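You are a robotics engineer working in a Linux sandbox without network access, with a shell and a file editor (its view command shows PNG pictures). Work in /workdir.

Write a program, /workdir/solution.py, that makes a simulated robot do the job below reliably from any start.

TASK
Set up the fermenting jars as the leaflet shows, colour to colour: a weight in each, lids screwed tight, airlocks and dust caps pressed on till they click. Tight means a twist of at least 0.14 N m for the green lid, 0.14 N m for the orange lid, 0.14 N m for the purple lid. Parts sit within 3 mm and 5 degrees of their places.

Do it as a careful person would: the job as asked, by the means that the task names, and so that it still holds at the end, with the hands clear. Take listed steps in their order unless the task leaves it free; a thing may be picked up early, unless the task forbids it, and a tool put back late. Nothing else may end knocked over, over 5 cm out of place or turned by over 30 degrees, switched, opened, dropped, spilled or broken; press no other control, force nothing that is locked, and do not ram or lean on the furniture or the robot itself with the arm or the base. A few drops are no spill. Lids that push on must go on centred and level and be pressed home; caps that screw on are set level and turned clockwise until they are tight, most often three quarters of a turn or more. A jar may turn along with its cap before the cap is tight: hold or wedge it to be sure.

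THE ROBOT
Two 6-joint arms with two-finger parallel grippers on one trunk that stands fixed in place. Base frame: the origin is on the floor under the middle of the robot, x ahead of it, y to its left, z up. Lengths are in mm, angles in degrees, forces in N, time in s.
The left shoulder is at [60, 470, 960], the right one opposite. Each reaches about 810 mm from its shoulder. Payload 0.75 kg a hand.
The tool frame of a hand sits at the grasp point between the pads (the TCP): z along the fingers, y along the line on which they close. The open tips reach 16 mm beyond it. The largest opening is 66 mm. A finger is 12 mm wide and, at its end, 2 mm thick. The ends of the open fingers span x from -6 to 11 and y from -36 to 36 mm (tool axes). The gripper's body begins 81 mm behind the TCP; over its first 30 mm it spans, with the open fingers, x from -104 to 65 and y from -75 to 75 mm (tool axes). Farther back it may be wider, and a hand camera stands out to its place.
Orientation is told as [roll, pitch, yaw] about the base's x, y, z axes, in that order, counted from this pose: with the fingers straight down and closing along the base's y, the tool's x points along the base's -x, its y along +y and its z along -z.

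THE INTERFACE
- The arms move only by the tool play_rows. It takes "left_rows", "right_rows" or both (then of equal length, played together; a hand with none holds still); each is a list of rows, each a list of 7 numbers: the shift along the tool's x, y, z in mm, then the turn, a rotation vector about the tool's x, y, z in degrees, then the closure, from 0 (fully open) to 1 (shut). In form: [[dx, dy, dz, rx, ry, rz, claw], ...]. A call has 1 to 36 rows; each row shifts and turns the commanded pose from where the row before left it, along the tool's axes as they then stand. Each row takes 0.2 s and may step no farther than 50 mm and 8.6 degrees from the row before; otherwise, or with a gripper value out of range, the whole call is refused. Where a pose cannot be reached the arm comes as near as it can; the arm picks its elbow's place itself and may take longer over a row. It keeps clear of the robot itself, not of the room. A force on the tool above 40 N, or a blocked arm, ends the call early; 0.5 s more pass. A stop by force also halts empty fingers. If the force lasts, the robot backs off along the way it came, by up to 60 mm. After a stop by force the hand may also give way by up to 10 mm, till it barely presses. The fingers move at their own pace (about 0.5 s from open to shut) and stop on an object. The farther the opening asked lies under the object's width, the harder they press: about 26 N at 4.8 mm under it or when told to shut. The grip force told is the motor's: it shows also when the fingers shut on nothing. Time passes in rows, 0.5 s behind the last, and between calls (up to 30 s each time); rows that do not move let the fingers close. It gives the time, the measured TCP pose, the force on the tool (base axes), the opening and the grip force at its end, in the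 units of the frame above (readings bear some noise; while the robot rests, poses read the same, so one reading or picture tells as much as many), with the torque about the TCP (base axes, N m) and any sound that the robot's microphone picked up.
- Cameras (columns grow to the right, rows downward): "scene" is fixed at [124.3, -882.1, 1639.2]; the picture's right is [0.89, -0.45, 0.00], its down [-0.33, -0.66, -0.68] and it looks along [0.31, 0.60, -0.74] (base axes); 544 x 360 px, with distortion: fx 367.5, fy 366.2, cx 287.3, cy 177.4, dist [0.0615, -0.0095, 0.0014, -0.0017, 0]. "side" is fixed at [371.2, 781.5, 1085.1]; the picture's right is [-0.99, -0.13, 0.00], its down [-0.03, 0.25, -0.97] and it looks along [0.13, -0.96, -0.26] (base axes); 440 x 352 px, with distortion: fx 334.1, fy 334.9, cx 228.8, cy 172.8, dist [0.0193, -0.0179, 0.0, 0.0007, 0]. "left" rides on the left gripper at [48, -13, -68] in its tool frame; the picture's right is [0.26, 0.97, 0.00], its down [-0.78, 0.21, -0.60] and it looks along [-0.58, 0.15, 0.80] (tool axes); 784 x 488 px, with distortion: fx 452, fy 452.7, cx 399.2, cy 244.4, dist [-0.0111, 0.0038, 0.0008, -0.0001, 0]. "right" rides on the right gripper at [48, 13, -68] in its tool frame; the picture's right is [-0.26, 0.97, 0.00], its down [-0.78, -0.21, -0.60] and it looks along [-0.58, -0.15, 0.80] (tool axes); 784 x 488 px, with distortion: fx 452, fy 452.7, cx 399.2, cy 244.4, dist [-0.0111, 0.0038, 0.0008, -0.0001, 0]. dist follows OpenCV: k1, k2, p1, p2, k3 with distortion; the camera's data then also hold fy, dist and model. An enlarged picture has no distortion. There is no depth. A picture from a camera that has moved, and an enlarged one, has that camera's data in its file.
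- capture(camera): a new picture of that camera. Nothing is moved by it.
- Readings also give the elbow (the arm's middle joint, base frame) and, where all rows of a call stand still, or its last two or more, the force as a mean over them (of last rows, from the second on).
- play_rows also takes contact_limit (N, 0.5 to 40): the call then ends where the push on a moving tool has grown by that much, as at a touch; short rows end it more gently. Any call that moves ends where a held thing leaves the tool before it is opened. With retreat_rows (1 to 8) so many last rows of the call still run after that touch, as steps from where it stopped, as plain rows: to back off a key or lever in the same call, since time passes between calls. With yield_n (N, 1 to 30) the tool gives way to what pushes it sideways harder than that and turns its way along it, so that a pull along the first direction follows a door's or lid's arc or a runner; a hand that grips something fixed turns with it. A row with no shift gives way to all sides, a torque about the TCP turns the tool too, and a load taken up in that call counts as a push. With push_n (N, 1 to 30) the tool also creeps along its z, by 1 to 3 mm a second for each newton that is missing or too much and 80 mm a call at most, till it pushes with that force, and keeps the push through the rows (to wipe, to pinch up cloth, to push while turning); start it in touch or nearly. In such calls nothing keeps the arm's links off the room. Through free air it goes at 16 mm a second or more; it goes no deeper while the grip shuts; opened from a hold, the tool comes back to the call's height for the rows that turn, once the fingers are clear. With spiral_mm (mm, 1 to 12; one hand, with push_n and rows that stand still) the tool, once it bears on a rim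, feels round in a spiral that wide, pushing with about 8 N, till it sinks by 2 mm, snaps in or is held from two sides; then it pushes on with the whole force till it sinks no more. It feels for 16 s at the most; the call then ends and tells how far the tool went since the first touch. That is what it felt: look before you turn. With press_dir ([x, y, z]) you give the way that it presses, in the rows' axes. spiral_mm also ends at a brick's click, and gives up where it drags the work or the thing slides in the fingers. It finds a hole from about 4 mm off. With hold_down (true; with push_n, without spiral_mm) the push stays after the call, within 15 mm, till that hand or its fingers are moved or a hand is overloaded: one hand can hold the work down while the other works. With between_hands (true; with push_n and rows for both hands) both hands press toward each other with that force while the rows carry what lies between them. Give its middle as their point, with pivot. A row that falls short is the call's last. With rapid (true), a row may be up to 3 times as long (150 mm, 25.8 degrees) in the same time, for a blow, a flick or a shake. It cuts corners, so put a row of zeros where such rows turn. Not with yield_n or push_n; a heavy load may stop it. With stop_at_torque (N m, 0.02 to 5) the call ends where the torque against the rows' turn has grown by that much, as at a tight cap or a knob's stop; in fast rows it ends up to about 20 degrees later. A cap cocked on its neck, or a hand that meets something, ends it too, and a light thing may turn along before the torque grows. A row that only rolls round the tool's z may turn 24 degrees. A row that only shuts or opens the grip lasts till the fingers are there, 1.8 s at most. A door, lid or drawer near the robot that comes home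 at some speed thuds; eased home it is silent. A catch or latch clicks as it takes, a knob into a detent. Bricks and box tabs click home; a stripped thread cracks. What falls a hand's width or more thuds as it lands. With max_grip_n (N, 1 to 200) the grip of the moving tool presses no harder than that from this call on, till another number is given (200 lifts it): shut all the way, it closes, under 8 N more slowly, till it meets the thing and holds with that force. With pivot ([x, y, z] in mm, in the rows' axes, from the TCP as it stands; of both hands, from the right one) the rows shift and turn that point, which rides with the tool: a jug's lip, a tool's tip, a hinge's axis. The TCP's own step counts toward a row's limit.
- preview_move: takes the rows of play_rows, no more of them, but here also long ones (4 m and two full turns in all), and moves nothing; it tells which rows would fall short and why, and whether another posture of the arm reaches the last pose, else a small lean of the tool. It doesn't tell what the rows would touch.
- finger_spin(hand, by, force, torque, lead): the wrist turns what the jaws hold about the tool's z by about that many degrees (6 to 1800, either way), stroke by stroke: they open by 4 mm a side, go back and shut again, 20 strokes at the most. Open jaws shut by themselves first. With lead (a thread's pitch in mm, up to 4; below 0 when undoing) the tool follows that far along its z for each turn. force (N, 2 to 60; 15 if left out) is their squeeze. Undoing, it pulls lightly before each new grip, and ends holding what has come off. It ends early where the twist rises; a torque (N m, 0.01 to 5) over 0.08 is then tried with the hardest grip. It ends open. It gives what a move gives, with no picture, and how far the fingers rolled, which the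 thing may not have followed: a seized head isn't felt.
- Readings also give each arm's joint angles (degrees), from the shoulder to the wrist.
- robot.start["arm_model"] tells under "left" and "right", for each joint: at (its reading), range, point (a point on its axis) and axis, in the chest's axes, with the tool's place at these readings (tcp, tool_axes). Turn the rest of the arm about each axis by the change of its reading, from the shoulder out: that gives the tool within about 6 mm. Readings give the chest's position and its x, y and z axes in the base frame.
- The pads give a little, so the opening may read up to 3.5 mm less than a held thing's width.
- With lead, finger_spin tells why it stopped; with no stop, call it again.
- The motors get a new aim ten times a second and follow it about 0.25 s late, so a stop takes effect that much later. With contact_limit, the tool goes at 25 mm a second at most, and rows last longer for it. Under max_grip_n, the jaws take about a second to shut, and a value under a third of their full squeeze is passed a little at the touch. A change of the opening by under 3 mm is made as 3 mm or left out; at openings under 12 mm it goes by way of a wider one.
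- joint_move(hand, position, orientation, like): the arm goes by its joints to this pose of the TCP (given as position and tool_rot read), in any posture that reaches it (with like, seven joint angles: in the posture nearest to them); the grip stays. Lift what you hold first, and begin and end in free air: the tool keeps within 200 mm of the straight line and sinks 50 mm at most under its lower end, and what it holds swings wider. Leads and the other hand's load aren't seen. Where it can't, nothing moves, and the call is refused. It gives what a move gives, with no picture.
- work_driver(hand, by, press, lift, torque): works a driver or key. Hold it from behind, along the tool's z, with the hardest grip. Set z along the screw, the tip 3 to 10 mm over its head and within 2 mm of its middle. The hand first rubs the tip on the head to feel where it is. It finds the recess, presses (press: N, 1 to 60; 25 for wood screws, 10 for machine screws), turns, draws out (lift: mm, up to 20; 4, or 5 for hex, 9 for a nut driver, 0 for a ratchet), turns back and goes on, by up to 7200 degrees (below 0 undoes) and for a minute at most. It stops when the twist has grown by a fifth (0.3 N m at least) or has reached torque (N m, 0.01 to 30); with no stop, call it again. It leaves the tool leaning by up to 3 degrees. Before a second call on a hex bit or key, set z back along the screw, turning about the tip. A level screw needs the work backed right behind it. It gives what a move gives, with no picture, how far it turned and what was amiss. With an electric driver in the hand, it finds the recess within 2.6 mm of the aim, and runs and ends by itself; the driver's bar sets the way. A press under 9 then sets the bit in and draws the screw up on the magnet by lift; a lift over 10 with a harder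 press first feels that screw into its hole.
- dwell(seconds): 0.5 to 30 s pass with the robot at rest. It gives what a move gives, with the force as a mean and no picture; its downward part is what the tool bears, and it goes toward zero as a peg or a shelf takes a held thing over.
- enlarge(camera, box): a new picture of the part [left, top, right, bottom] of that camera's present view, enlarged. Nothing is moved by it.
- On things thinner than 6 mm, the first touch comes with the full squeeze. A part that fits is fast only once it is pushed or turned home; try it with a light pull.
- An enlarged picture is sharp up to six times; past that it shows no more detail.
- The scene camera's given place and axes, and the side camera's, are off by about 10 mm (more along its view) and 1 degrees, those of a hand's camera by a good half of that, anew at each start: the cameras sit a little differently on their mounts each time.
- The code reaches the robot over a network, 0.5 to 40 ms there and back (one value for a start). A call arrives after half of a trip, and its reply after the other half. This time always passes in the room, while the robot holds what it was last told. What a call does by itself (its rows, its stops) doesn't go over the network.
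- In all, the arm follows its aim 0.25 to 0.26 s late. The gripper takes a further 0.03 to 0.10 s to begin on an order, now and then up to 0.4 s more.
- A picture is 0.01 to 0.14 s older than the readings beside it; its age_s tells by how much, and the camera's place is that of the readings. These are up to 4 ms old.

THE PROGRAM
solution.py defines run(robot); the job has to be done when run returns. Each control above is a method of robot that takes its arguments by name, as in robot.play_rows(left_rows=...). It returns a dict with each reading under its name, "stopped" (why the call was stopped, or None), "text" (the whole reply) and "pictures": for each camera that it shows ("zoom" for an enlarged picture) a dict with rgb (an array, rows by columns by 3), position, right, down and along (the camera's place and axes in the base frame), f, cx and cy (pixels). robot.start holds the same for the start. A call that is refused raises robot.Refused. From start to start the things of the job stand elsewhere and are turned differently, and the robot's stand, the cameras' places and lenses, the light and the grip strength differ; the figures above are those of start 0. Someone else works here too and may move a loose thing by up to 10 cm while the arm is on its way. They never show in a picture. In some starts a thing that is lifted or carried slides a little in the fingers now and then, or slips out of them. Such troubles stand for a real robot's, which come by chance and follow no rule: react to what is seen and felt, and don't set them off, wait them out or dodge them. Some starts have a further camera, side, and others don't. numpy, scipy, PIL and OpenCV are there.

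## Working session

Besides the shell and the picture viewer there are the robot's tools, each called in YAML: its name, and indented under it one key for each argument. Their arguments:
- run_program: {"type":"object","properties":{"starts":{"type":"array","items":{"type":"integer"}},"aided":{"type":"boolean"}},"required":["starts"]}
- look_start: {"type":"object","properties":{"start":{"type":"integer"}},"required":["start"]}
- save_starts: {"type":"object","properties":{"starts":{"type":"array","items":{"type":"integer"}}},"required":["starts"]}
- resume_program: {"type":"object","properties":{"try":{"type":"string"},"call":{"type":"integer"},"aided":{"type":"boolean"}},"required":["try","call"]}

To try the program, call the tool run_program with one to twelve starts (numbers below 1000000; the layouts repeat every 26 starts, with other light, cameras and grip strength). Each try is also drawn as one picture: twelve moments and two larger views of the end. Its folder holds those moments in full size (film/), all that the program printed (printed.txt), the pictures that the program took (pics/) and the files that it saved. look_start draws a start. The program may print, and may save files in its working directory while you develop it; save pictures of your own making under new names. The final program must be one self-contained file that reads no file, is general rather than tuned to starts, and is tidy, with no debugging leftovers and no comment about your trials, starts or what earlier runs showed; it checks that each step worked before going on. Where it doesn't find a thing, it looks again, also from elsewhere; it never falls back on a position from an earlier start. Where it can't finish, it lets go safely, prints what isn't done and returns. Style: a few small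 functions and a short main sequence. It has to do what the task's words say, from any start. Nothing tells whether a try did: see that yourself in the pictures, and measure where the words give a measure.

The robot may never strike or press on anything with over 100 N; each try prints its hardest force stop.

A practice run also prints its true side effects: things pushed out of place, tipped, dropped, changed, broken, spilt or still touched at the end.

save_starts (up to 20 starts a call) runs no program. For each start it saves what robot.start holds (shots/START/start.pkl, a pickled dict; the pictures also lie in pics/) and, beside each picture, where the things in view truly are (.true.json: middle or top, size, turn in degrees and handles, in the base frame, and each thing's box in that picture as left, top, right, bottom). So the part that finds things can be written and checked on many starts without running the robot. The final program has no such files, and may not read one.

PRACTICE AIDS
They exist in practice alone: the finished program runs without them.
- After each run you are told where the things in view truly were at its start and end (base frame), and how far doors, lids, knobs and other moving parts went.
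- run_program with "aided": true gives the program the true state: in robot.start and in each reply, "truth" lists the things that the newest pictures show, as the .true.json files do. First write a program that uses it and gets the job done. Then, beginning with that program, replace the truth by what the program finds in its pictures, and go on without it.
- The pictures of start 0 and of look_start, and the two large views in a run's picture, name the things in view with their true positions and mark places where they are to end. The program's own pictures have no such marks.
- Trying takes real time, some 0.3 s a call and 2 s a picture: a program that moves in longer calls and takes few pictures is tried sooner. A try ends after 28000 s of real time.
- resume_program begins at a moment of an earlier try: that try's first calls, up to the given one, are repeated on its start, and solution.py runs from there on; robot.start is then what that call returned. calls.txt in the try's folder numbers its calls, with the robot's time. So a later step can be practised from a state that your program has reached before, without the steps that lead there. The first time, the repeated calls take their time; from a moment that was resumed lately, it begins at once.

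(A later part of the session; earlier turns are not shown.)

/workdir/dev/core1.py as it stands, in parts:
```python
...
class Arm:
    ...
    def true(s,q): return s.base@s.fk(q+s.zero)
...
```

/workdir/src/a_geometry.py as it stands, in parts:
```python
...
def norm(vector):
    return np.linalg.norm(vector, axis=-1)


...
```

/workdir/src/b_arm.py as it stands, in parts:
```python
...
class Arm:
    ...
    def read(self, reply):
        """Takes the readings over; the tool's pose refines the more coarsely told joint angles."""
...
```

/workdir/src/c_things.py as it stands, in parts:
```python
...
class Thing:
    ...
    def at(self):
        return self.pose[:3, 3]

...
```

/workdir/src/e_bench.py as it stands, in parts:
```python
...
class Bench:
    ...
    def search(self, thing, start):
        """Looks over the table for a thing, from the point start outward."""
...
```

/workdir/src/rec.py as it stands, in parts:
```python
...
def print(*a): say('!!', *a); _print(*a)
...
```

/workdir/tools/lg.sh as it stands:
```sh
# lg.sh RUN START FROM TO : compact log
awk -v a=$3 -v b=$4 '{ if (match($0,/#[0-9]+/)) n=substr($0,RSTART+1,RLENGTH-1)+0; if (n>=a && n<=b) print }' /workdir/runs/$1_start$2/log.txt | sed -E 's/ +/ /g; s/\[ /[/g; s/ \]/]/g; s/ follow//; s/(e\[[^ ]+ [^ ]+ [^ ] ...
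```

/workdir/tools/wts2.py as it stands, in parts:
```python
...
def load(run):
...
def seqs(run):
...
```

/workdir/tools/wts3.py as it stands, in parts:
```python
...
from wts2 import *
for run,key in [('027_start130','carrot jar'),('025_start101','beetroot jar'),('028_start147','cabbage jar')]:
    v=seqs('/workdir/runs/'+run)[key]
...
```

```bash
cd /workdir
for s in $(seq 160 171); do echo -n "$s: "; grep -E "WRING|== fit_one lid" runs/031_start$s/log.txt | sed -E 's/== .*/|/; s/.*WRING (.)[a-z]+ p\[ *[-0-9.]+ +[-0-9.]+ +([0-9.]+) *\] roll(-?[0-9]+).*/\1\2@\3/' | tr '\n' ' '; grep -m1 -o "grip[0-9.]*$" runs/031_start$s/log.txt; done; for s in 160 162; do grep -E "(SEE|FIND) holder" runs/031_start$s/log.txt | head -5 | cut -c1-130; done
```

```text
160: | F864.4@53 T864.7@58 | T864.@52 | F868.4@-36 F867.7@4 F866.8@73 F866.4@112 F866.3@121 T864.2@49 grip33.2
161: | T861.@105 | F864.3@54 T864.2@61 | F862.8@84 F861.5@93 T861.4@94 grip28.6
162: | F864.9@53 T864.4@61 | F863.2@53 F863.1@63 T863.2@64 | F863.9@53 F863.3@63 F863.@71 T862.9@73 grip33.1
163: | T863.7@81 | T862.4@77 | F864.5@84 T864.8@85 grip32.8
164: | F851.5@82 F861.@-96 T860.@-92 | F856.2@144 F853.6@-126 F859.@-126 T860.5@-129 | F864.3@54 F863.3@63 T863.2@65 grip22.1
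165: | T865.@52 | T863.1@49 | F863.9@53 T863.7@55 grip32.5
166: | T863.1@78 | F863.9@82 T864.@87 | F865.2@-126 T860.6@58 grip23.8
167: | T862.2@113 | T862.6@53 | F864.7@54 T864.9@55 grip33.2
168: | T864.8@79 | F863.5@52 T863.8@54 | F861.8@52 T862.1@59 grip30.1
169: | F861.3@53 T861.3@61 | T863.2@46 | F863.7@-97 F863.9@52 T864.2@54 grip29.7
170: | F859.4@83 F859.@92 T860.8@-126 | F864.1@53 T864.6@61 | F863.5@83 T863.6@84 grip25.0
171: | F863.3@53 T862.4@57 | T864.7@53 | F863.6@53 F863.2@61 F861.9@70 T862.4@74 grip32.0
 FIND holder in 16: [ 628.8 -138.2  739.7]
 #126 SEE holder q0.15 at[ 629.  -140.1  739.7] d[0. 0. 0.]  NOT SEEN
 FIND holder in 1: [581.7 -93.3 740.1]
 #129 SEE holder q1.00 at[581.3 -93.6 740. ] d[-0.3 -0.2 -0. ]  
 #145 SEE holder q0.97 at[368.9 -78.4 739.9] d[-0.2  0.  -0.1]  
 FIND holder in 16: [ 634.7 -127.9  740.1]
 #124 SEE holder q1.00 at[ 635.4 -126.5  740. ] d[ 0.2  0.6 -0.1]  
 #161 SEE holder q0.00 at[ 635.4 -126.5  740. ] d[0. 0. 0.]  NOT SEEN
 FIND holder in 1: [ 629.9 -206.5  739.9]
 #164 SEE holder q1.00 at[ 629.  -205.9  739.9] d[-0.9  0.6 -0. ]  
```

```bash
cd /workdir; for s in 162 171; do grep -E "SEE (weight|orange jar)" runs/031_start$s/log.txt | grep -E "orange" | cut -c1-130; done; cat > tools/wts5.py <<'E'
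import sys,re; sys.path.insert(0,'tools')
from wts2 import *
np.set_printoptions(precision=2,suppress=True,linewidth=200)
names=['set','lid held','lid released','grasp1','stroke1 end','grasp2','last stroke end','lid done','all lids','airlocks','caps','slid back']
R=[]
for run in sorted(glob.glob(f'/workdir/runs/{sys.argv[1]}_*')):
    log=open(run+'/log.txt').read(); blocks=re.split(r'\n== ',log); S=seqs(run)
    call=lambda b:int(re.search(r'call (\d+)',b).group(1))
    lids=[b for b in blocks if b.startswith('fit_one lid')]; air=[b for b in blocks if b.startswith('fit_one airlock')]; cap=[b for b in blocks if b.startswith('fit_one dust')]; sb=[b for b in blocks if b.startswith('slide_back')]
    if len(lids)!=3 or not air or not cap or not sb: continue
    for b in lids:
        m=re.findall(r'HELD (\w+) lid',b)
        if not m or '!!' in b: continue
        v=S.get({'green':'cabbage','orange':'carrot','purple':'beetroot'}[m[-1]]+' jar')
        if not v: continue
        held=int(re.findall(r'#(\d+) HELD',b)[-1]); grips=[int(x) for x in re.findall(r'#(\d+) \d+s r grip',b) if int(x)>held]
        if len(grips)<5: continue
        ns=[call(lids[0]),held,grips[0]+1,grips[1],grips[2]-2,grips[3],grips[-1]-2,grips[-1]+1,call(air[0]),call(cap[0]),call(sb[0]),v[-1][0]]
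        n=np.array([x[0] for x in v]); d=np.array([x[1] for x in v])
        R.append([d[max(0,np.searchsorted(n,k,'right')-1)] for k in ns])
R=np.array(R); print(len(R))
for i,k in enumerate(names): print(f'{k:16s} mean',R[:,i].mean(0),'msq',(R[:,i]**2).sum(1).mean().round(2),'step msq',((R[:,i]-R[:,max(i-1,0)])**2).sum(1).mean().round(2))
E
python3 tools/wts5.py '02[5-8]'
```

```text
 #111 SEE weight for the orange jar q1.00 at[481.1 -53.1 740.1] d[1.  1.6 0. ]  
 #145 SEE weight for the orange jar q1.00 at[480.2 -54.2 740. ] d[-0.9 -1.1 -0. ]  
 #148 SEE weight for the orange jar q1.00 at[481.6 -52.8 740.1] d[1.4 1.3 0. ]  
 #212 SEE orange jar q0.97 at[574.  199.  740.7] d[0.7 1.1 0.7]  
 #230 SEE orange jar q0.94 at[367.  -75.7 745.8] d[-1.1  6.  -0.2]  
 #284 SEE orange jar q0.74 at[367.9 -76.3 745.9] d[ 0.8 -0.2  0.1]  
 #287 SEE weight for the orange jar q1.00 at[479.9 -54.6 740.3] d[-1.7 -1.7  0.2]  
 #302 SEE weight for the orange jar q1.00 at[366.9 -76.6 828.4] d[-0.1  0.6  0.4]  
 #387 SEE orange jar q0.87 at[368. -76. 746.] d[0.2 0.3 0.1]  
 #121 SEE weight for the orange jar q1.00 at[ 487.2 -146.7  740.1] d[0.1 0.2 0. ]  
 #206 SEE orange jar q1.00 at[661.6 121.5 739.8] d[-0.5  0.5  0. ]  
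 #222 SEE orange jar q0.91 at[367.5 -75.7 745.5] d[-0.3  0.  -0.5]  
 #255 SEE orange jar q0.90 at[367.4 -75.1 746. ] d[-0.2  0.6  0.5]  
 #258 SEE weight for the orange jar q1.00 at[ 487.6 -146.6  740.4] d[0.5 0.1 0.3]  
 #272 SEE weight for the orange jar q1.00 at[366.3 -75.3 828.9] d[0.2 0.2 0.9]  
 #360 SEE orange jar q0.94 at[367.  -75.1 746.2] d[-0.3 -0.   0.3]  
120
set              mean [-0.1  -0.19] msq 1.49 step msq 0.0
lid held         mean [-0.15 -0.17] msq 1.44 step msq 0.23
lid released     mean [-0.22 -0.17] msq 1.62 step msq 0.74
grasp1           mean [-0.23 -0.1 ] msq 1.53 step msq 0.3
stroke1 end      mean [-0.22 -0.12] msq 1.68 step msq 0.56
grasp2           mean [-0.28 -0.05] msq 1.57 step msq 0.72
last stroke end  mean [-0.12  0.12] msq 1.68 step msq 1.73
lid done         mean [-0.14  0.11] msq 1.45 step msq 0.42
all lids         mean [-0.17  0.13] msq 1.54 step msq 0.29
airlocks         mean [-0.19  0.08] msq 1.54 step msq 0.53
caps             mean [-0.14  0.12] msq 1.77 step msq 0.42
slid back        mean [-0.28  0.09] msq 1.82 step msq 0.88
```

```bash
cd /workdir; bash tools/lg.sh 027 130 362 380 140; echo; bash tools/lg.sh 025 101 376 384 140; echo;  bash tools/lg.sh 028 147 293 299 140; echo; bash tools/lg.sh 031 162 393 412 140;  echo; bash tools/lg.sh 031 171 366 384 140
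```

```text
 #363 HELD orange lid q0.97 d[1.2 1.7 2.8 0.4 -0.3 -0.] ERR[-0.1 0.5 -0.1] | target ERR[0.8 0.4 0.2]
 #364 664s r p[357.2 -78.2 876.8] e[-0.6 -1.1 -2.1] n2 F1 Mz0.09 g57.4 
 #365 666s r p[357.6 -78 877.9] e[-0.2 -0.9 -1.] n1 F-4 Mz0.03 g57.4 
 #366 668s r p[357.5 -77.9 867.6] e[-0.3 -0.8 1.7] n5 F6 Mz0.0 g57.4 
 #367 669s r p[357.7 -77.8 867.6] e[0.2 0.1 5.7] n2 f[0 0 -1.] F14 Mz0.01 g57.4 
 #368 670s r p[357.3 -78.2 867.7] e[-0.4 -0.4 0.2] n1 F-2 Mz0.03 g57.4 
 #369 671s r grip p[358.2 -77 868.1] F0 Mz0.01 g66.0 
 #370 673s r p[358.2 -77.2 907.9] e[0 -0.1 -0.2] n5 F-5 Mz0.04 g66.0 
 #372 683s r p[359 -76.4 909.3] e[0.5 -0.3 -0.7] n30 F1 Mz-0.08 g66.0 
 #374 686s r p[358.5 -76.9 870.4] e[0 -0.7 0.3] n7 F3 Mz-0.04 g66.0 
 #375 687s r grip p[358.4 -77 870.] F7 Mz-0.04 g58.6 
 #376 689s r p[359.3 -77.3 869.9] e[0.8 -1.1 0.1] n1 f[0 0 -12.] F12 Mz0.2 g58.6 
 #377 691s r p[359.4 -78 869.5] e[0.9 -1.8 -0.] n1 f[0 0 -12.] F12 Mz0.15 g58.3 
 #378 692s r p[359.1 -78.4 869.3] e[0.6 -2.2 0.] n1 f[0 0 -12.] F10 Mz0.12 g58.3 
 #379 694s r p[358.5 -78.7 869.1] e[0 -2.6 0.1] n1 f[0 0 -12.] F14 Mz0.1 g58.3 
 #380 696s r p[357.8 -78.4 868.8] e[-0.7 -2.3 -0.] n1 f[0 0 -12.] F12 Mz0.14 g58.3 

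 #377 HELD purple lid q0.80/1.00/1.00 d[0 0 -0.1 0 -0.1 -0.] ERR[-0.5 0 -0.6] | target ERR[-0.3 -1 0.3]
 #378 702s r p[369.6 -172.1 881.3] e[0.6 0.2 0.3] n2 F2 Mz0.01 g59.0 
 #379 704s r p[368.8 -172.7 869.5] e[-0.2 -0.3 1.5] n5 F7 Mz-0.05 g59.0 
 #380 706s r p[370.4 -171.4 869.7] e[1.6 1.3 5.7] n2 f[0 0 -1.] F12 Mz-0.03 g59.0 
 #381 706s r p[370.5 -171.5 869.9] e[0.1 -0.1 0.2] n1 F-1 Mz-0.02 g59.0 
 #382 708s r grip p[371.2 -171.9 869.9] F-1 Mz0.02 g66.0 
 #383 710s r p[366.1 -176.3 910.9] e[0.5 0.6 0.9] n5 F-3 Mz-0.05 g66.0 

 #294 HELD green lid q1.00 d[0.1 0.5 0.1 0.1 0.1 -0.] ERR[0.2 0.5 -0.] | target ERR[0.1 -0.3 0.7]
 #295 524s r p[368.8 17.8 882.6] e[1 -0.5 1.8] n2 F0 Mz-0.1 g58.7 
 #296 526s r p[369 18.4 869.1] e[1.2 0.2 1.3] n5 F9 Mz0.01 g58.7 
 #297 527s r p[369.3 18.8 869.1] e[0.3 0.4 5.3] n2 f[0 0 -1.] F8 Mz-0.04 g58.7 
 #298 528s r p[369.1 18.6 869.3] e[-0.2 -0.2 0.2] n1 F-2 Mz0.01 g58.7 
 #299 530s r grip p[368.8 18.3 869.5] F-1 Mz0.01 g65.9 

 #393 696s r grip p[570.8 -369.2 759.8] F0 Mz0.01 g59.4 
 #394 698s r p[571 -369 800.] e[0.6 0.1 0.3] n7 F-4 Mz0.04 g59.4 
 #395 704s r p[366.7 -78.7 893.8] e[-1.4 -2.7 -0.1] n22 F2 Mz0.08 g59.4 
 #397 HELD orange lid q0.96 d[0.1 0.1 -0.1 0.2 -0.1 -0.] | target 
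 #398 706s r p[368.5 -76.4 880.5] e[0.4 -0.6 0.4] n2 F0 Mz0.08 g59.4 
 #399 708s r p[368.4 -75.7 868.7] e[0.3 0.1 1.6] n5 F9 Mz-0.08 g59.4 
 #400 709s r p[368.5 -75.5 868.6] e[0.1 0.1 5.5] n2 f[0 0 -1.] F13 Mz-0.03 g59.4 
 #401 710s r p[368.3 -75.5 868.7] e[-0.2 0 0.1] n1 F-2 Mz0.01 g59.4 
 #402 711s r grip p[368.9 -74.8 868.6] F0 Mz0.02 g65.9 
 #403 713s r p[368.8 -74.6 908.2] e[-0.1 0.1 -0.4] n5 F-3 Mz0.01 g65.9 
 #405 722s r p[367 -77.9 909.4] e[-1 -1.9 -0.6] n29 F0 Mz-0.1 g65.9 
 #407 725s r p[368.3 -76.5 870.4] e[0.3 -0.5 0.4] n7 F3 Mz0.04 g65.9 
 #408 726s r grip p[367.8 -76.2 870.1] F3 Mz0.0 g57.5 
 #409 728s r p[368 -76.4 869.8] e[0 -0.4 0.1] n1 f[0 0 -12.] F12 Mz0.11 g57.5 
 #410 730s r p[368 -76.4 869.5] e[0 -0.4 -0.] n1 f[0 0 -12.] F9 Mz0.08 g57.5 
 #411 732s r p[367.9 -76.1 869.1] e[-0.1 -0.1 -0.1] n1 f[0 0 -12.] F12 Mz0.15 g57.5 
 #412 733s r p[367.9 -76 868.7] e[-0.1 0 -0.1] n1 f[0 0 -12.] F12 Mz0.13 g57.5 

 #366 669s r p[627 -410.9 800.9] e[1.4 0.3 0.4] n8 F-4 Mz-0.06 g59.1 
 #367 675s r p[366 -75.7 892.6] e[-1 -0.5 -1.6] n25 F1 Mz-0.03 g59.1 
 #369 HELD orange lid q0.98 d[0.5 0.4 0 0.1 -0.1 -0.] | target 
 #370 678s r p[365.7 -76.2 877.6] e[-0.9 -0.7 -1.3] n2 F1 Mz0.1 g59.1 
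 #371 679s r p[366.9 -75.7 867.5] e[0.2 -0.3 1.5] n4 F6 Mz0.05 g59.1 
 #372 681s r p[367.2 -75.4 867.4] e[0.3 0.3 5.4] n2 f[0 0 -1.] F12 Mz0.04 g59.1 
 #373 682s r p[367.1 -75.4 867.6] e[-0.1 0 0.2] n1 F1 Mz0.03 g59.1 
 #374 684s r grip p[367.1 -75.4 867.6] F0 Mz-0.01 g66.1 
 #375 686s r p[367.7 -74.9 907.8] e[0.6 0.4 0.2] n5 F-3 Mz0.02 g66.1 
 #377 695s r p[367.7 -73.5 911.7] e[0.7 1.6 1.7] n29 F-2 Mz-0.09 g66.1 
 #379 698s r p[366.5 -75.4 869.3] e[-0.5 -0.3 -0.7] n8 F3 Mz0.07 g66.1 
 #380 700s r grip p[366.8 -75.8 869.2] F3 Mz-0.06 g57.7 
 #381 701s r p[366.9 -75.7 868.8] e[-0.1 -0.6 -0.9] n1 f[0 0 -12.] F10 Mz0.08 g57.7 
 #382 703s r p[367.2 -75.4 868.6] e[0.2 -0.3 0.1] n1 f[0 0 -12.] F16 Mz0.1 g57.7 
 #383 705s r p[366.8 -75.6 868.3] e[-0.2 -0.5 -0.] n1 f[0 0 -12.] F14 Mz0.11 g57.7 
 #384 706s r p[367.1 -75.4 867.9] e[0.1 -0.3 -0.1] n1 f[0 0 -12.] F11 Mz0.11 g57.4 
```

```bash
cd /workdir; cat > tools/wts6.py <<'E'
import sys,re; sys.path.insert(0,'tools')
from wts2 import *
np.set_printoptions(precision=2,suppress=True,linewidth=200)
num=lambda s:np.array(s.split(),float)
R={}
for run in sorted(glob.glob(f'/workdir/runs/{sys.argv[1]}_*')):
    log=open(run+'/log.txt').read(); blocks=re.split(r'\n== ',log); S=seqs(run)
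    for b in blocks:
        m=re.findall(r'HELD (\w+) (lid|airlock|dust)',b)
        if not m or '!!' in b or not b.startswith('fit_one'): continue
        col,kind=m[-1]
        v=S.get({'green':'cabbage','orange':'carrot','purple':'beetroot'}[col]+' jar')
        if not v: continue
        n=np.array([x[0] for x in v]); d=np.array([x[1] for x in v]); at=lambda k:d[max(0,np.searchsorted(n,k,'right')-1)]
        held=int(re.findall(r'#(\d+) HELD',b)[-1]); P={int(k):num(p) for k,p in re.findall(r'#(\d+) \d+s . \w+ p\[([^]]*)\]',b)}
        grips=[int(x) for x in re.findall(r'#(\d+) \d+s . grip',b) if int(x)>held]
        if kind=='lid':
            if len(grips)<5: continue
            jar=num(re.findall(r'SEE \w+ jar q\S+ at\[([^]]*)\]',b)[-1])[:2] if 'jar q' in b else None
            if jar is None: continue
            for name,g,g0 in (('placement',grips[0],held),('grasp1',grips[1],grips[1]-1),('stroke1 run',grips[2]-2,grips[1]),('stroke1 release',grips[2],grips[2]-2),('grasp2',grips[3],grips[3]-1),('last release',grips[-1],grips[-1]-2)):
                if g in P: R.setdefault(name,[]).append(np.r_[P[g if 'grasp' in name or 'run' in name else g-1][:2]-jar,at(g+('run' not in name and 'grasp' not in name))-at(g0)])
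        else: R.setdefault(kind,[]).append(np.r_[0,0,at(grips[0]+1)-at(held)])
for k,v in R.items():
    v=np.array(v); o,s=v[:,:2],v[:,2:]; oc=o-o.mean(0)
    print(f'{k:16s} n{len(v)} arm-jar mean',o.mean(0),'sd',o.std(0),'| slip mean',s.mean(0),'msq',(s**2).sum(1).mean().round(2),'n>=2:',(np.linalg.norm(s,axis=1)>=2).sum(),'slope',((oc*s).sum()/((oc**2).sum()+1e-9)).round(2))
E
python3 tools/wts6.py '02[4-8]'
```

```text
placement        n159 arm-jar mean [0.09 0.17] sd [0.75 0.83] | slip mean [-0.08 -0.02] msq 0.75 n>=2: 3 slope 0.04
grasp1           n159 arm-jar mean [-0.15 -0.21] sd [0.53 0.57] | slip mean [0.   0.06] msq 0.38 n>=2: 1 slope 0.02
stroke1 run      n159 arm-jar mean [-0.11 -0.03] sd [0.35 0.73] | slip mean [ 0.   -0.03] msq 0.58 n>=2: 0 slope -0.03
stroke1 release  n159 arm-jar mean [-0.16 -0.09] sd [0.37 0.77] | slip mean [-0.04  0.02] msq 0.48 n>=2: 1 slope 0.0
grasp2           n159 arm-jar mean [-0.19 -0.21] sd [0.56 0.5 ] | slip mean [-0.02  0.01] msq 0.41 n>=2: 0 slope 0.06
last release     n159 arm-jar mean [ 0.06 -0.6 ] sd [0.71 0.92] | slip mean [-0.02  0.  ] msq 0.43 n>=2: 1 slope 0.0
airlock          n159 arm-jar mean [0. 0.] sd [0. 0.] | slip mean [ 0.01 -0.06] msq 0.45 n>=2: 0 slope 0.0
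dust             n153 arm-jar mean [0. 0.] sd [0. 0.] | slip mean [0.05 0.01] msq 0.36 n>=2: 0 slope 0.0
```

```bash
cd /workdir; for s in 163 167 168; do grep -n -B7 -A8 '!!' runs/031_start$s/log.txt | sed -E 's/ +/ /g; s/e\[[^]]*\]//' | cut -c1-135; echo; done
```

```text
148- #198 SEE weight for the orange jar q1.00 at[461. -28.5 739.9] d[ 0.2 -0.5 -0.1] 
149- #198 SEE orange dust cap q0.97 at[480. 46.9 740.4] d[-0.2 0. 0.1] 
150- #198 SEE purple jar q0.92 at[564.4 74.2 739.5] d[ 0. 0.3 -0. ] 
151- #199 338s r follow p[ 329.1 -450.6 999.7]  n18 F1 Mz0.02 g65.9 
152- #201 340s l follow p[324.8 215. 982.5]  n5 F-2 Mz0.04 g65.9 
153- #203 SEE purple dust cap q1.00 at[434. 107.4 739.6] d[-0.1 -0.1 -0.2] 
154- #203 SEE green dust cap q1.00 at[406.2 198.4 739.8] d[-0.2 -0. -0.1] 
155:!! bring_holder: the work place doesn't get clear
156- #204 343s l follow p[ 325.8 214.8 1041.7]  n5 F-4 Mz0.06 g65.9 
157- #206 346s l follow p[ 300.8 328.9 1018.4]  n5 F1 Mz-0.11 g65.9 
158- #208 351s r follow p[ 357.8 -141.7 975.6]  n18 F-1 Mz0.09 g65.9 
159- #210 SEE weight for the orange jar q1.00 at[461.4 -28.5 739.9] d[ 0.4 0. -0. ] 
160- #210 SEE orange dust cap q0.97 at[480.4 46.9 740.5] d[ 0.4 -0. 0.1] 
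161- #210 SEE purple jar q0.92 at[565. 74.3 739.4] d[ 0.6 0.1 -0.1] 
162- #210 SEE green jar q0.92 at[585.9 234.8 739.9] d[-0.2 -0.4 -0.1] 
163- #211 357s r follow p[ 330.1 -451.7 999.4]  n18 F0 Mz-0.07 g65.9 

333- #405 SEE purple jar q0.80 at[ 366.4 -169.7 746. ] d[-0.6 0.1 0.1] 
334- #406 763s r follow p[ 504.2 -287.4 799.2]  n15 F2 Mz-0.05 g66.0 
335- #408 SEE purple lid q1.00 at[ 503.5 -285.4 739.8] d[-0.6 -0.1 0.2] 
336- #409 765s r follow p[ 504.4 -284.7 800.8]  n1 F0 Mz0.1 g66.0 
337- #410 767s r follow p[ 502.1 -285.9 758.4]  n8 F2 Mz0.02 g66.0 
338- #411 769s r grip p[ 502.5 -286.4 756.8] F1 Mz-0.05 g0.0 
339- #412 770s r grip p[ 503.3 -286.2 756.4] F0 Mz-0.04 g66.0 
340:!! fit_one: the fingers don't hold the purple lid as they should
341- #413 772s r follow p[ 503.8 -286.1 816. ]  n5 F-3 Mz-0.01 g66.0 
342- #415 776s r follow p[ 612. -434.2 994.7]  n8 F-4 Mz-0.03 g66.0 
343- #417 SEE green airlock q0.82 at[ 766.7 -422.9 745.8] d[ 0.6 0. -0.1] 
344- #417 SEE purple airlock q0.79 at[ 753. -359.3 745.7] d[ 0.6 0.1 -0.2] 
345- #418 782s r follow p[ 362. -344.9 981.8]  n18 F1 Mz-0.01 g66.0 
346- #420 SEE purple lid q0.06 at[ 503.5 -285.4 739.8] d[0. 0. 0.] NOT SEEN
347- FIND purple lid in 1: [ 566.5 -283. 739.6]
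348- #421 787s r follow p[ 366.2 -170. 902.1]  n12 F0 Mz0.06 g66.0 

153- #195 SEE orange jar q0.96 at[368. -76. 746.] d[-0.3 -0. -0. ] 
154-== fit_one jar call 195 t341 real747
155- #196 346s l follow p[367.3 60.8 884.8]  n12 F-1 Mz0.05 g65.9 
156- #198 SEE holder q1.00 at[368.5 -78.3 739.6] d[-0.8 -1. 0.1] 
157- #199 355s l follow p[496.3 310. 867.4]  n27 F4 Mz0.04 g65.9 
158- #201 SEE green jar q0.05 at[541.3 319.3 740. ] d[0. 0. 0.] NOT SEEN
159- FIND green jar in 1: [572.5 395.4 740. ]
160:!! fit_one: there is no way to take the green jar
161- #202 361s l follow p[495.3 310.3 926.4]  n5 F-5 Mz0.01 g65.9 
162- #204 366s l follow p[358.1 254.8 983.2]  n12 F-1 Mz0.09 g65.9 
163- #206 SEE orange dust cap q1.00 at[482.6 164.6 740.3] d[-0.7 0.1 0. ] 
164- #206 SEE purple dust cap q1.00 at[452. 223.9 739.7] d[ 0.1 -0.1 -0.3] 
165- #206 SEE green jar q0.97 at[570.8 394.5 740. ] d[-1.7 -0.9 -0. ] 
166- #207 369s l follow p[262.8 283.7 981.7]  n7 F0 Mz-0.1 g65.9 
167- #209 SEE green dust cap q1.00 at[376.7 180. 739.6] d[ 0. -0.5 -0.1] 
168- #210 379s l follow p[570.8 379. 881.8]  n23 F3 Mz-0.07 g65.9 
```

```bash
cd /workdir; cat > tools/wts7.py <<'E'
import sys,re; sys.path.insert(0,'tools')
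from wts2 import *
np.set_printoptions(precision=1,suppress=True,linewidth=200)
for run in sorted(glob.glob(f'/workdir/runs/{sys.argv[1]}_*')):
    lines={int(m.group(1)):l for l in open(run+'/log.txt') for m in [re.search(r'#(\d+) \d+s',l)] if m}
    log=open(run+'/log.txt').read(); first=re.search(r'== fit_one lid call (\d+)',log)
    if not first: continue
    for k,v in seqs(run).items():
        v=[x for x in v if x[0]>=int(first.group(1))]
        for i in range(4,len(v)-4):
            r=np.exp(1j*np.radians(v[i][4]-v[i-1][4])); c=lambda d:d[0]+1j*d[1]
            if abs(r-1)>0.1: continue
            one=abs(c(v[i][1])-c(v[i-1][1])); a=np.mean([c(x[1]) for x in v[i-4:i]]); b=np.mean([c(x[1]) for x in v[i:i+4]])
            if one>=1.4 and abs(a-b)>=1.5 and abs(v[i+3][4]-v[i-4][4])<8:
                l=re.sub(r' +',' ',lines.get(v[i][0],'?').strip()); l=re.sub(r'(e\[ ?\S+ \S+ \S+)[^]]*\]',r'\1]',l)
                print(run[-12:],k[:4],f'{a:.1f}->{b:.1f}','jar',v[i][2][:2]-v[i-1][2][:2],'w',v[i][3][:2]-v[i-1][3][:2],l[:95])
E
python3 tools/wts7.py '02[3-8]'
```

```text
/023_start12 cabb 0.0-1.0j->1.0+0.2j jar [ 1. -1.] w [2. 0.] #250 479s r follow p[370.7 15.1 868.5] e[ 1. 1. 1.3] n4 F6 Mz0.0 g58.3
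/023_start50 beet 2.5+1.0j->1.0-1.0j jar [-1.  0.] w [-3. -2.] #405 757s r grip p[ 369.5 -173.4 868.2] F0 Mz0.06 g65.9
/024_start57 cabb 2.0-1.0j->1.0+0.2j jar [ 1. -1.] w [0. 0.] #261 501s r grip p[366.9 16.5 867.7] F2 Mz0.02 g59.2
/024_start63 carr 1.0+0.8j->2.0-0.5j jar [-1. -2.] w [ 0. -4.] #344 634s r follow p[369.9 -77.2 881.3] e[-0.4 0.4 -0.8] n1 F-4 Mz0.07 g59.5
/024_start65 beet 1.5-0.2j->0.0+0.0j jar [ 0. -1.] w [-2. -1.] #394 738s r grip p[ 369.9 -172.1 868.8] F0 Mz0.04 g66.1
/024_start71 beet 0.8+1.8j->0.0+0.0j jar [ 0. -1.] w [-1. -2.] #522 1010s r grip p[ 366.8 -176.2 925.3] F0 Mz-0.04 g47.8
/024_start76 beet 2.0-0.2j->0.0-1.0j jar [0. 0.] w [-2. -1.] #416 772s r grip p[ 369.1 -170.3 868.1] F-1 Mz0.03 g66.0
025_start101 cabb 1.0-1.0j->-1.0-1.5j jar [ 0. -1.] w [-2. -2.] #268 480s r follow p[369.1 16. 868.4] e[ 0.1 -0.6 1.4] n5 F7 Mz0.14 g59.2
/025_start78 cabb 0.0-2.0j->1.0-0.5j jar [0. 0.] w [1. 1.] #324 582s r follow p[369.8 19.3 868.2] e[ 0.2 0.3 2.] n5 F5 Mz-0.03 g58.5
027_start130 cabb -3.0-1.0j->1.0-2.0j jar [0. 1.] w [4. 0.] #329 589s r grip p[356.9 19.1 865. ] F0 Mz-0.02 g66.0
027_start130 carr 0.0-1.0j->-1.0-2.5j jar [ 0. -1.] w [-1. -2.] #366 668s r follow p[357.5 -77.9 867.6] e[-0.3 -0.8 1.7] n5 F6 Mz0.0 g57.4
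027_start141 carr -0.5+0.2j->-2.0+0.0j jar [0. 0.] w [-2. -1.] #558 1092s r grip p[364. -82.5 907.5] F1 Mz0.02 g48.2
028_start146 carr -1.2+0.0j->-4.2-0.8j jar [-11.   2.] w [-12.   1.] #434 797s l follow p[323.3 -64.9 830.9] e[ 3. 1.9 1.3] n1 f[-1.9 0.8 0. ] F-6 Mz0.04 g59.3
028_start146 carr -3.2-0.8j->-6.5+0.0j jar [-10.   2.] w [-12.   3.] #437 801s l follow p[289.7 -60.3 833. ] e[-0.9 -1.7 3.4] n1 f[-2.6 1.4 0. ] F-5 Mz0.07 g59.3
028_start146 carr -6.5+0.0j->-3.0-1.0j jar [ 2. -2.] w [ 4. -3.] #441 805s l follow p[293.1 -62.9 832.4] e[-5.7 -0. -0.6] n1 F3 Mz0.1 g59.1
028_start146 carr -6.0-0.5j->-1.0-1.0j jar [4. 0.] w [8. 0.] #443 807s l grip p[292.8 -62.5 832.1] F-2 Mz-0.03 g65.9
028_start146 carr -1.0-1.0j->1.2-1.5j jar [ 7. -5.] w [ 8. -6.] #542 990s l follow p[311.4 -71.1 832.7] e[-9.5 -3. 1.8] n1 f[ 1.2 -1.5 0. ] F4 Mz0.03 g59.3
028_start146 carr 0.0-1.2j->4.0-2.0j jar [11. -1.] w [14. -2.] #545 994s l follow p[349.8 -78.4 834.5] e[-0.7 -1.6 3.6] n1 f[ 2.4 -1.2 0. ] F5 Mz0.05 g59.3
028_start146 carr 4.0-2.0j->-1.0-1.0j jar [-5.  2.] w [-10.   3.] #551 1000s l follow p[361.8 -79.4 833. ] e[ 1.2 0.2 -1.7] n1 F-6 Mz-0.05 g59.1
028_start147 carr -1.2+1.0j->0.0+2.0j jar [1. 0.] w [2. 1.] #573 1076s l grip p[354.5 -74.9 832.5] F-1 Mz-0.06 g65.9
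028_start148 carr 0.0+1.0j->5.0+0.2j jar [20.  6.] w [24.  5.] #687 1225s l follow p[321.9 -96.7 835.5] e[-5.9 -5.3 4.1] n2 f[ 2. -0.5 0. ] F6 Mz0.11 g59.3
028_start148 carr 5.0+0.2j->1.8+1.0j jar [-3.  0.] w [-6.  1.] #692 1230s l follow p[371. -75.1 834.8] e[ 1.4 1.6 3.4] n1 f[-1.2 6.7 0. ] F4 Mz-0.07 g59.3
028_start148 carr 3.0+0.8j->-1.0+0.5j jar [-2.  0.] w [-5.  0.] #695 1234s l follow p[367.5 -75.4 834.7] e[ 4.7 3.1 -0.] n1 F-3 Mz-0.17 g59.3
028_start148 carr 1.2+1.0j->-2.0+0.0j jar [-2.  0.] w [-4. -1.] #697 1236s l grip p[367.7 -75.5 834.5] F-1 Mz0.04 g65.9
028_start155 carr 0.0+0.0j->1.5+0.0j jar [-1.  0.] w [1. 0.] #509 942s r follow p[364.3 -80.3 912.9] e[-0.1 0.5 -0.1] n5 F4 Mz0.0 g31.0
```

View /workdir/runs/031_start168/film.png

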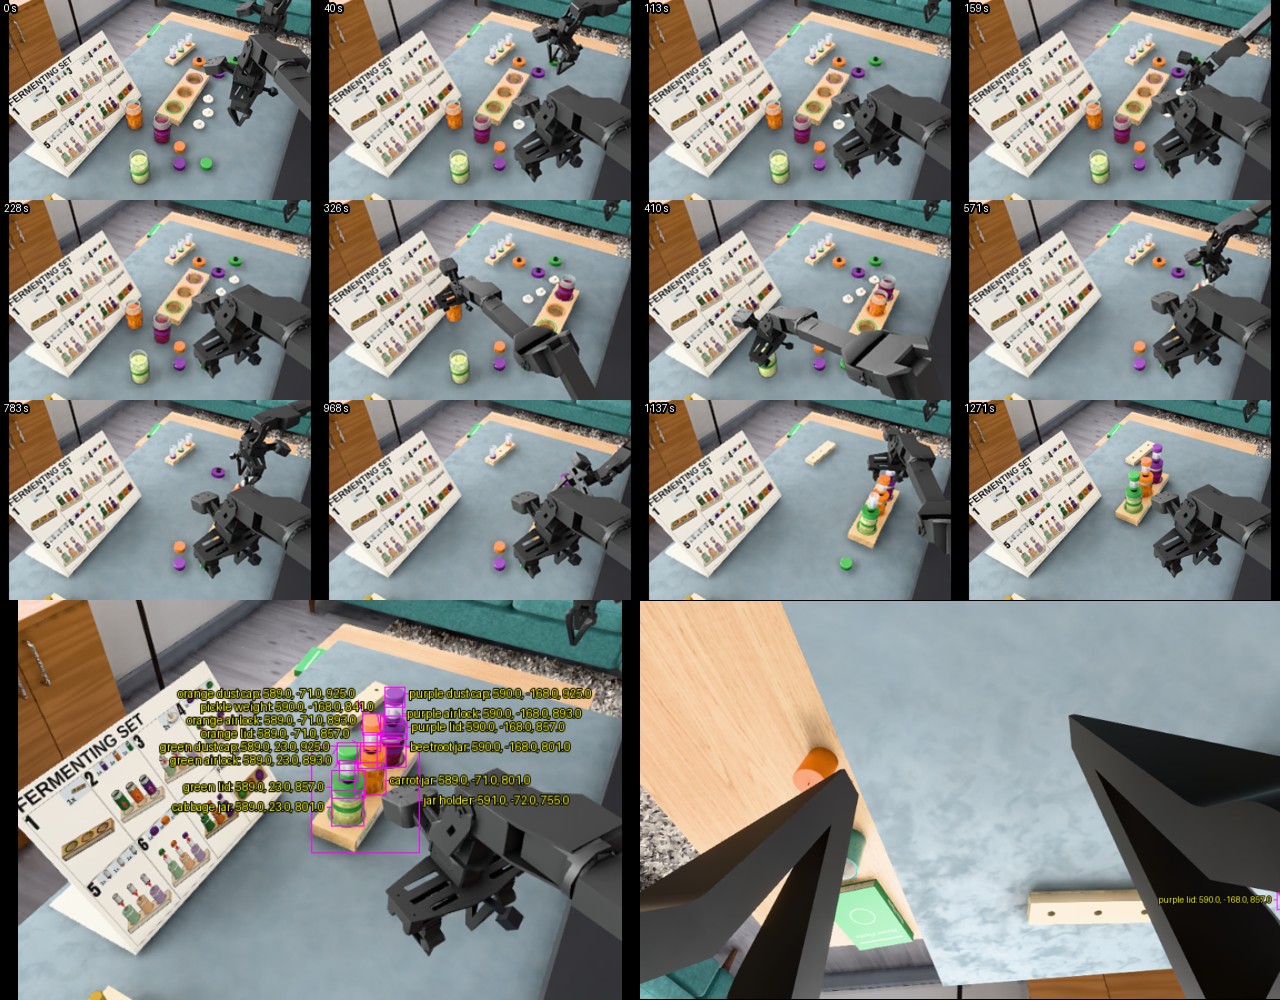

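```bash
cd /workdir; python3 - <<'E'
import sys,re; sys.path.insert(0,'tools')
from wts2 import *
for run in ('029_start152','030_start152'):
    T={n:(name,{t[0]:t for t in tt}) for n,name,tt in load('/workdir/runs/'+run)}
    v=seqs('/workdir/runs/'+run)['cabbage jar']; y0=v[0][4]; out=[]
    for n,d,j,w,jy,wy in v:
        z=(d[0]+1j*d[1])*np.exp(-1j*np.radians(jy-y0)); l=T[n][1].get('green lid')
        out.append(f"{n%100}{T[n][0][0]}:{z.real:.0f},{z.imag:.0f}"+('' if l is None or not np.any(l[1][:2]-j[:2]) else '*'))
    print(run,' '.join(out).replace('-0','0'))
E
```

```text
029_start152 10s:0,1 11p:0,1 12p:0,1 13j:0,1 14p:0,1 15p:0,1 16p:0,1 17p:0,1 18p:0,1 19p:0,1 20p:0,1 21p:0,1 22p:0,1 23p:0,1 24p:0,1 25j:0,1 26p:0,1 27p:0,2 28p:-1,1 29p:-1,1 30p:-1,1* 31p:-1,1 32p:-1,2 33p:0,1 34p:-2,1 35p:-1,2* 36p:-1,1 37p:-1,1 38p:0,1 39p:0,1 40p:0,1 41p:-1,1* 42p:-1,2 43p:-1,1 44p:0,1 45p:0,1 46p:0,1 47p:-1,1 48p:-1,1 49p:-1,1* 50p:-1,2 51p:0,1 52p:-1,2 53p:0,1 54p:-1,1 55p:0,1 56p:-1,2 57p:0,1 58p:0,1 59p:0,1 60p:0,1 61p:0,1 62p:0,1 63j:0,1 64p:0,1 65p:0,1 66j:0,1 67p:0,1 68p:0,1 69j:0,1 70p:0,1* 71p:0,1 72j:0,1 73p:0,1 74p:0,1* 75j:0,1 76p:0,1 77p:0,1 78j:0,1 79p:0,1 80p:0,1 81j:-1,1 82p:-1,1 83p:-1,1 84j:-1,1 85p:-1,1 86p:-1,1 87j:-1,1 88p:-1,1 89p:-1,1 90j:-1,1 91p:-1,1 92p:-1,1 93j:-1,1 94p:-1,1 95p:-1,1 96j:-1,1 97p:-1,1 98p:-1,1 99j:-1,1 0p:-1,1 1p:-1,1 2j:-1,1 3p:-1,1 4p:-1,1 5j:0,1* 6p:-1,1 7p:0,1 8p:0,1 9p:0,1 10p:0,1 11j:0,1
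030_start152 10s:0,1 11p:0,1 12p:0,1 13j:0,1 14j:0,1 15p:0,1 16p:0,1 17j:0,1 18p:0,1 19j:0,1 20p:0,1 21p:-1,1 22j:-1,2* 23p:-1,2* 24p:0,1 25j:-1,2* 26p:-1,2* 27p:-1,2* 28j:-1,2* 29p:-1,2 30p:-1,2* 31j:-1,2* 32p:-1,2* 33p:-1,2 34j:-1,2 35p:-1,2 36p:-1,1 37j:-1,1 38p:-1,1 39p:-1,2 40j:0,1 41p:-1,2* 42p:-1,2 43j:-1,2 44p:0,1 45p:-1,1 46j:-1,1 47p:-1,1 48p:-1,1 49j:-1,1 50p:-1,1 51p:-1,2 52j:-1,2 53p:-1,2 54p:0,2 55j:0,2 56p:-1,1 57p:0,2 58j:-1,2 59p:-1,2 60p:-1,2 61j:-2,1 62p:-2,1 63p:-1,2 64j:-1,2 65p:-1,2 66p:0,1 67j:0,1 68p:0,1* 69p:0,1 70j:0,1 71p:-2,1 72p:-1,2 73j:-1,2 74p:0,1 75p:-1,1 76j:-1,1 77p:-1,1 78p:-1,1 79j:0,1 80p:-1,1 81p:-1,1 82j:-1,1 83p:-1,1* 84p:-1,1* 85j:-1,1* 86p:0,1* 87p:0,1* 88j:-1,1* 89p:-1,2 90p:-1,2 91p:-1,2 92p:-1,2 93j:-1,2
```

```bash
cd /workdir; cat tools/other.py | head -30; python3 - <<'E'
import json,glob,numpy as np
names={}
for f in glob.glob('/workdir/shots/*/pics/*.true.json')+glob.glob('/workdir/shots/*/*.true.json'):
    d=json.load(open(f)); d=d if isinstance(d,list) else d.get('things',d)
    for t in d: names.setdefault(t['name'],[]).append(t.get('centre') or t.get('middle') or t.get('top'))
for k,v in names.items(): v=np.array(v); print(k,len(v),v.min(0),v.max(0))
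E
ls shots | wc -l; ls shots/9 shots/9/*/
```

```text
# moves by the other person: jumps of things that no hand is near. other.py GLOB
import sys,glob,pickle,numpy as np
for run in sorted(glob.glob(f'/workdir/runs/{sys.argv[1]}_*')):
    last={}; out=[]; near={}
    for f in sorted(glob.glob(run+'/rec/0*.pkl')):
        c=pickle.load(open(f,'rb')); r=c['reply']; n=int(f[-8:-4])
        if 'left_position' not in r: continue
        H=[np.array(r[s+'_position']) for s in ('left','right')]; T=r.get('truth') or []
        W=[t for t in T if 'weight' in t['name']]
        for k,(m,p) in last.items():
            if min(np.linalg.norm(h-p) for h in H)<(170 if 'holder' in k else 45) and max(r['left_grasp_force'],r['right_grasp_force'])>10: near[k]=1
        for t in T:
            p=np.array(t['centre'],float); k=t['name']
            if 'weight' in k:
                if len(W)==3: k+=str([id(w) for w in W].index(id(t)))
                else: continue
            if k in last and np.linalg.norm(p-last[k][1])>15 and not near.get(k) and n<470: out.append(f"#{last[k][0]}-{n} t{r['time']:.0f} {k} {np.round(p-last[k][1])[:2]} hand {min(np.linalg.norm(h-last[k][1]) for h in H):.0f}")
            last[k]=(n,p)
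    print(run.split('/')[-1],'; '.join(out[:2]))
jar holder 104 [ 561. -170.  755.] [634. -42. 755.]
cabbage jar 104 [537. 162. 795.] [691. 334. 795.]
pickle weight 312 [ 400. -283.  753.] [540.  52. 753.]
carrot jar 104 [566.  92. 795.] [690. 217. 795.]
beetroot jar 104 [533.  62. 795.] [669. 217. 795.]
green lid 104 [ 342. -513.  754.] [ 575. -338.  754.]
green airlock 104 [ 671. -461.  782.] [ 789. -272.  782.]
green dust cap 104 [340.  74. 749.] [519. 331. 749.]
orange lid 104 [ 549. -415.  754.] [ 644. -255.  754.]
orange airlock 104 [ 650. -521.  782.] [ 792. -334.  782.]
orange dust cap 104 [348. -66. 749.] [489. 163. 749.]
purple lid 104 [ 339. -404.  754.] [ 532. -191.  754.]
purple airlock 104 [ 659. -409.  782.] [ 802. -209.  782.]
purple dust cap 104 [340.  -1. 749.] [512. 265. 749.]
26
shots/9:
pics
start.pkl

shots/9/pics/:
000_left.json
000_left.png
000_left.true.json
000_right.json
000_right.png
000_right.true.json
000_scene.json
000_scene.png
000_scene.true.json
000_side.json
000_side.png
000_side.true.json
```

```bash
cd /workdir; cat > tools/psh.py <<'E'
import sys,re,glob,pickle,numpy as np
for run in sorted(glob.glob(f'/workdir/runs/{sys.argv[1]}_*')):
    log=open(run+'/log.txt').read(); m=re.search(r'== slide_back +call (\d+)',log)
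    if not m: continue
    b=log[m.start():]; out=[]; last=None
    for n,side,f in re.findall(r'#(\d+) \d+s (.) follow .* f\[([^]]*)\]',b):
        r=pickle.load(open(f'{run}/rec/{int(n):04d}.pkl','rb'))['reply']; s={'l':'left','r':'right'}[side]
        from scipy.spatial.transform import Rotation as R
        z=(R.from_euler('xyz',r[s+'_tool_rot'],degrees=True).as_matrix()@[0,0,-1]); t=round(np.degrees(np.arccos(-z[2]))); a=round(np.degrees(np.arctan2(z[1],z[0])))
        if last is None or int(n)>last+1: out.append(f'{side} t{t} a{a}')
        last=int(n)
    print(run[-8:],' | '.join(out))
E
python3 tools/psh.py 031; bash tools/lg.sh 031 171 625 690 120
```

```text
start160 l t46 a-93 | r t41 a-4 | r t41 a-2 | r t41 a1
start161 l t44 a-91 | r t44 a3 | r t44 a4 | r t44 a4
start162 l t46 a-88 | r t46 a-1 | r t45 a4 | r t45 a9
start163 l t47 a-89 | r t43 a4 | r t43 a1 | r t44 a-1
start164 l t44 a-90 | r t45 a3 | r t45 a4
start165 r t46 a87 | r t43 a-3 | r t43 a-3 | r t43 a-4
start166 r t47 a88 | r t45 a-2 | r t45 a-3 | r t44 a-5
start167 l t43 a-89 | r t44 a2 | r t44 a4 | r t44 a6
start168 r t44 a2 | r t44 a2 | r t44 a2
start169 l t46 a-89 | r t44 a1 | r t43 a-2 | r t43 a-5
start170 r t45 a5 | r t45 a8 | r t46 a9
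start171 l t45 a-88 | r t44 a3 | r t44 a5 | r t44 a6
 #625 1164s l p[368.7 26.2 767.3] e[0.8 0.6 -0.8] n1 f[1.2 -3.6 0.] F3 Mz-0.03 g66.1 
 #626 1165s l p[368.5 26.4 767.2] e[-0.2 0.2 -0.1] n1 F-1 Mz0.07 g66.1 
 #627 1166s l p[369.6 43.8 784.8] e[1.2 -0.2 -0.2] n4 F-5 Mz0.14 g66.1 
 #628 1173s l p[296.8 -0.2 996.9] e[-1.1 -0.4 -0.1] n21 F-4 Mz-0.09 g66.1 
 #630 SEE holder q1.00 at[368.2 -136.5 739.1] d[0.6 0.9 -0.1] 
 #631 1178s l p[300.3 330.7 1020.8] e[0.3 0.7 0.8] n14 F2 Mz-0.02 g66.1 
 #634 1188s r p[298.7 -136.9 798.] e[-0.9 -0.3 -0.1] n39 F3 Mz-0.02 g66.1 
 #636 1190s r p[299.2 -136.7 768.] e[-0.5 -0.2 -0.1] n5 F4 Mz-0.03 g66.1 
 #637 1192s r p[306.9 -136.5 768.4] e[-0.8 0.1 0.3] n1 F3 Mz-0.17 g66.1 
 #638 1193s r p[309 -132.7 765.7] e[-9.7 4.1 -2.4] n1 f[0.2 0.1 0.] F2 Mz-0.44 g66.1 
 #639 1194s r p[328.8 -136.7 767.5] e[-1 0.3 -0.5] n1 f[2.2 0.7 0.] F3 Mz-0.26 g66.1 
 #640 1195s r p[340.7 -136.8 767.5] e[-0.2 0.3 -0.5] n1 f[2.4 0.8 0.] F4 Mz-0.31 g66.1 
 #641 1196s r p[350.3 -135.7 768.] e[-1.6 1.5 -0.] n1 f[2.4 0.8 0.] F4 Mz-0.33 g66.1 
 #642 1197s r p[363.3 -138.1 768.1] e[0.3 -0.8 -0.] n1 f[2.6 0.6 0.] F3 Mz-0.23 g66.1 
 #643 1198s r p[373.8 -137.7 767.6] e[-0.2 -0.5 -0.5] n1 f[2.7 0.8 0.] F3 Mz-0.29 g66.1 
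 #644 1200s r p[384.8 -136.8 767.4] e[-0.3 0.3 -0.7] n1 f[2.8 1 0.] F4 Mz-0.32 g66.1 
 #645 1201s r p[384.7 -136.5 767.3] e[-0.1 0.4 -0.1] n1 F0 Mz-0.02 g66.1 
 #646 1202s r p[368.1 -137.9 785.4] e[0.9 -0.7 0.3] n4 F-6 Mz0.05 g66.1 
 #647 1210s r p[368.8 -200.9 939.5] e[0.5 1.3 1.2] n25 F-3 Mz-0.12 g66.1 
 #649 SEE holder q1.00 at[445.2 -134.1 740.] d[-0.4 0.9 0.9] 
 #650 1218s r p[377.3 -136.2 798.6] e[0.6 0.5 -0.4] n23 F3 Mz0.0 g66.1 
 #652 1220s r p[376.3 -136.7 769.1] e[-0.4 -0.1 0.1] n5 F3 Mz0.0 g66.1 
 #653 1222s r p[384.6 -137.7 768.5] e[-0.1 -1.4 -0.5] n1 F2 Mz-0.17 g66.1 
 #654 1223s r p[385 -131.4 765.1] e[-10.9 4.8 -3.9] n1 f[0.3 0.4 0.] F4 Mz-0.42 g66.1 
 #655 1224s r p[403.5 -133.4 767.9] e[-3.5 2.6 -1.1] n1 f[2.8 1.4 0.] F4 Mz-0.21 g66.1 
 #656 1225s r p[417.8 -136.8 768.7] e[-0.3 -1.1 -0.3] n1 f[3.4 1.5 0.] F3 Mz-0.13 g66.1 
 #657 1226s r p[428 -135.1 768.1] e[-1.2 0.3 -0.9] n1 f[3.8 1.8 0.] F4 Mz-0.25 g66.1 
 #658 1227s r p[440.4 -134.5 770.2] e[0.1 0.6 1.2] n1 f[4.1 2 0.] F3 Mz-0.13 g66.1 
 #659 1228s r p[451.7 -134 769.] e[0.3 0.6 0.] n1 f[3.9 1.9 0.] F4 Mz-0.24 g66.1 
 #660 1230s r p[460.8 -133.3 768.7] e[-1.6 0.9 -0.3] n1 f[3.7 1.6 0.] F4 Mz-0.18 g66.1 
 #661 1231s r p[460.6 -133.2 768.5] e[-0.2 0.1 -0.2] n1 F-2 Mz0.01 g66.1 
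 #662 1232s r p[442.8 -134.7 785.9] e[-0.2 -0.3 -0.3] n4 F-6 Mz0.04 g66.1 
 #663 1239s r p[440.7 -189.6 939.5] e[0.3 1 0.3] n21 F-5 Mz-0.04 g66.1 
 #665 SEE holder q1.00 at[521.5 -130.2 740.2] d[-1.3 -0.2 0.2] 
 #666 1246s r p[452.7 -135.4 799.1] e[-0.4 -0.6 -0.1] n21 F3 Mz-0.02 g66.1 
 #668 1248s r p[453.5 -134.8 768.9] e[0.3 0 -0.3] n5 F4 Mz0.08 g66.1 
 #669 1250s r p[460.9 -134.9 769.] e[-0.2 -0.6 -0.2] n1 F4 Mz-0.07 g66.1 
 #670 1251s r p[463.6 -129.5 765.5] e[-8.9 4.3 -3.7] n1 f[0.2 0.2 0.] F3 Mz-0.22 g66.1 
 #671 1252s r p[480 -130.6 767.8] e[-3.8 2.6 -1.4] n1 f[2.6 1.2 0.] F4 Mz-0.19 g66.1 
 #672 1253s r p[493.8 -133.1 767.6] e[-1.2 -0.4 -1.6] n1 f[3.4 1.5 0.] F4 Mz-0.02 g66.1 
 #673 1254s r p[505.5 -131.7 768.5] e[-0.8 0.3 -0.7] n1 f[4 1.9 0.] F3 Mz-0.12 g66.1 
 #674 1255s r p[516.4 -129.7 769.8] e[-1.2 1.6 0.6] n1 f[4.3 2.1 0.] F5 Mz-0.3 g66.1 
 #675 1256s r p[529 -130.6 769.8] e[0.2 -0.1 0.7] n1 f[4.4 2 0.] F4 Mz-0.1 g66.1 
 #676 1258s r p[539.7 -129.2 769.4] e[-0.4 0.5 0.2] n1 f[4.3 2 0.] F4 Mz-0.19 g66.1 
 #677 1259s r p[539.1 -129.8 768.6] e[-0.6 -0.6 -0.8] n1 F-1 Mz0.02 g66.1 
 #678 1260s r p[521.9 -131.6 786.3] e[0.4 0.1 0.] n4 F-5 Mz0.11 g66.1 
 #679 1266s r p[515.4 -178.8 939.9] e[1.2 0 0.4] n18 F-3 Mz-0.07 g66.1 
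 #681 SEE holder q1.00 at[599.7 -122 740.3] d[-0.6 1.6 0.2] 
== withdraw call 681 t1267 real2221
 #682 1271s r p[329 -449.9 1001.5] e[-1 0.1 1.5] n15 F1 Mz-0.06 g66.1 
end real2225 cpu99
```

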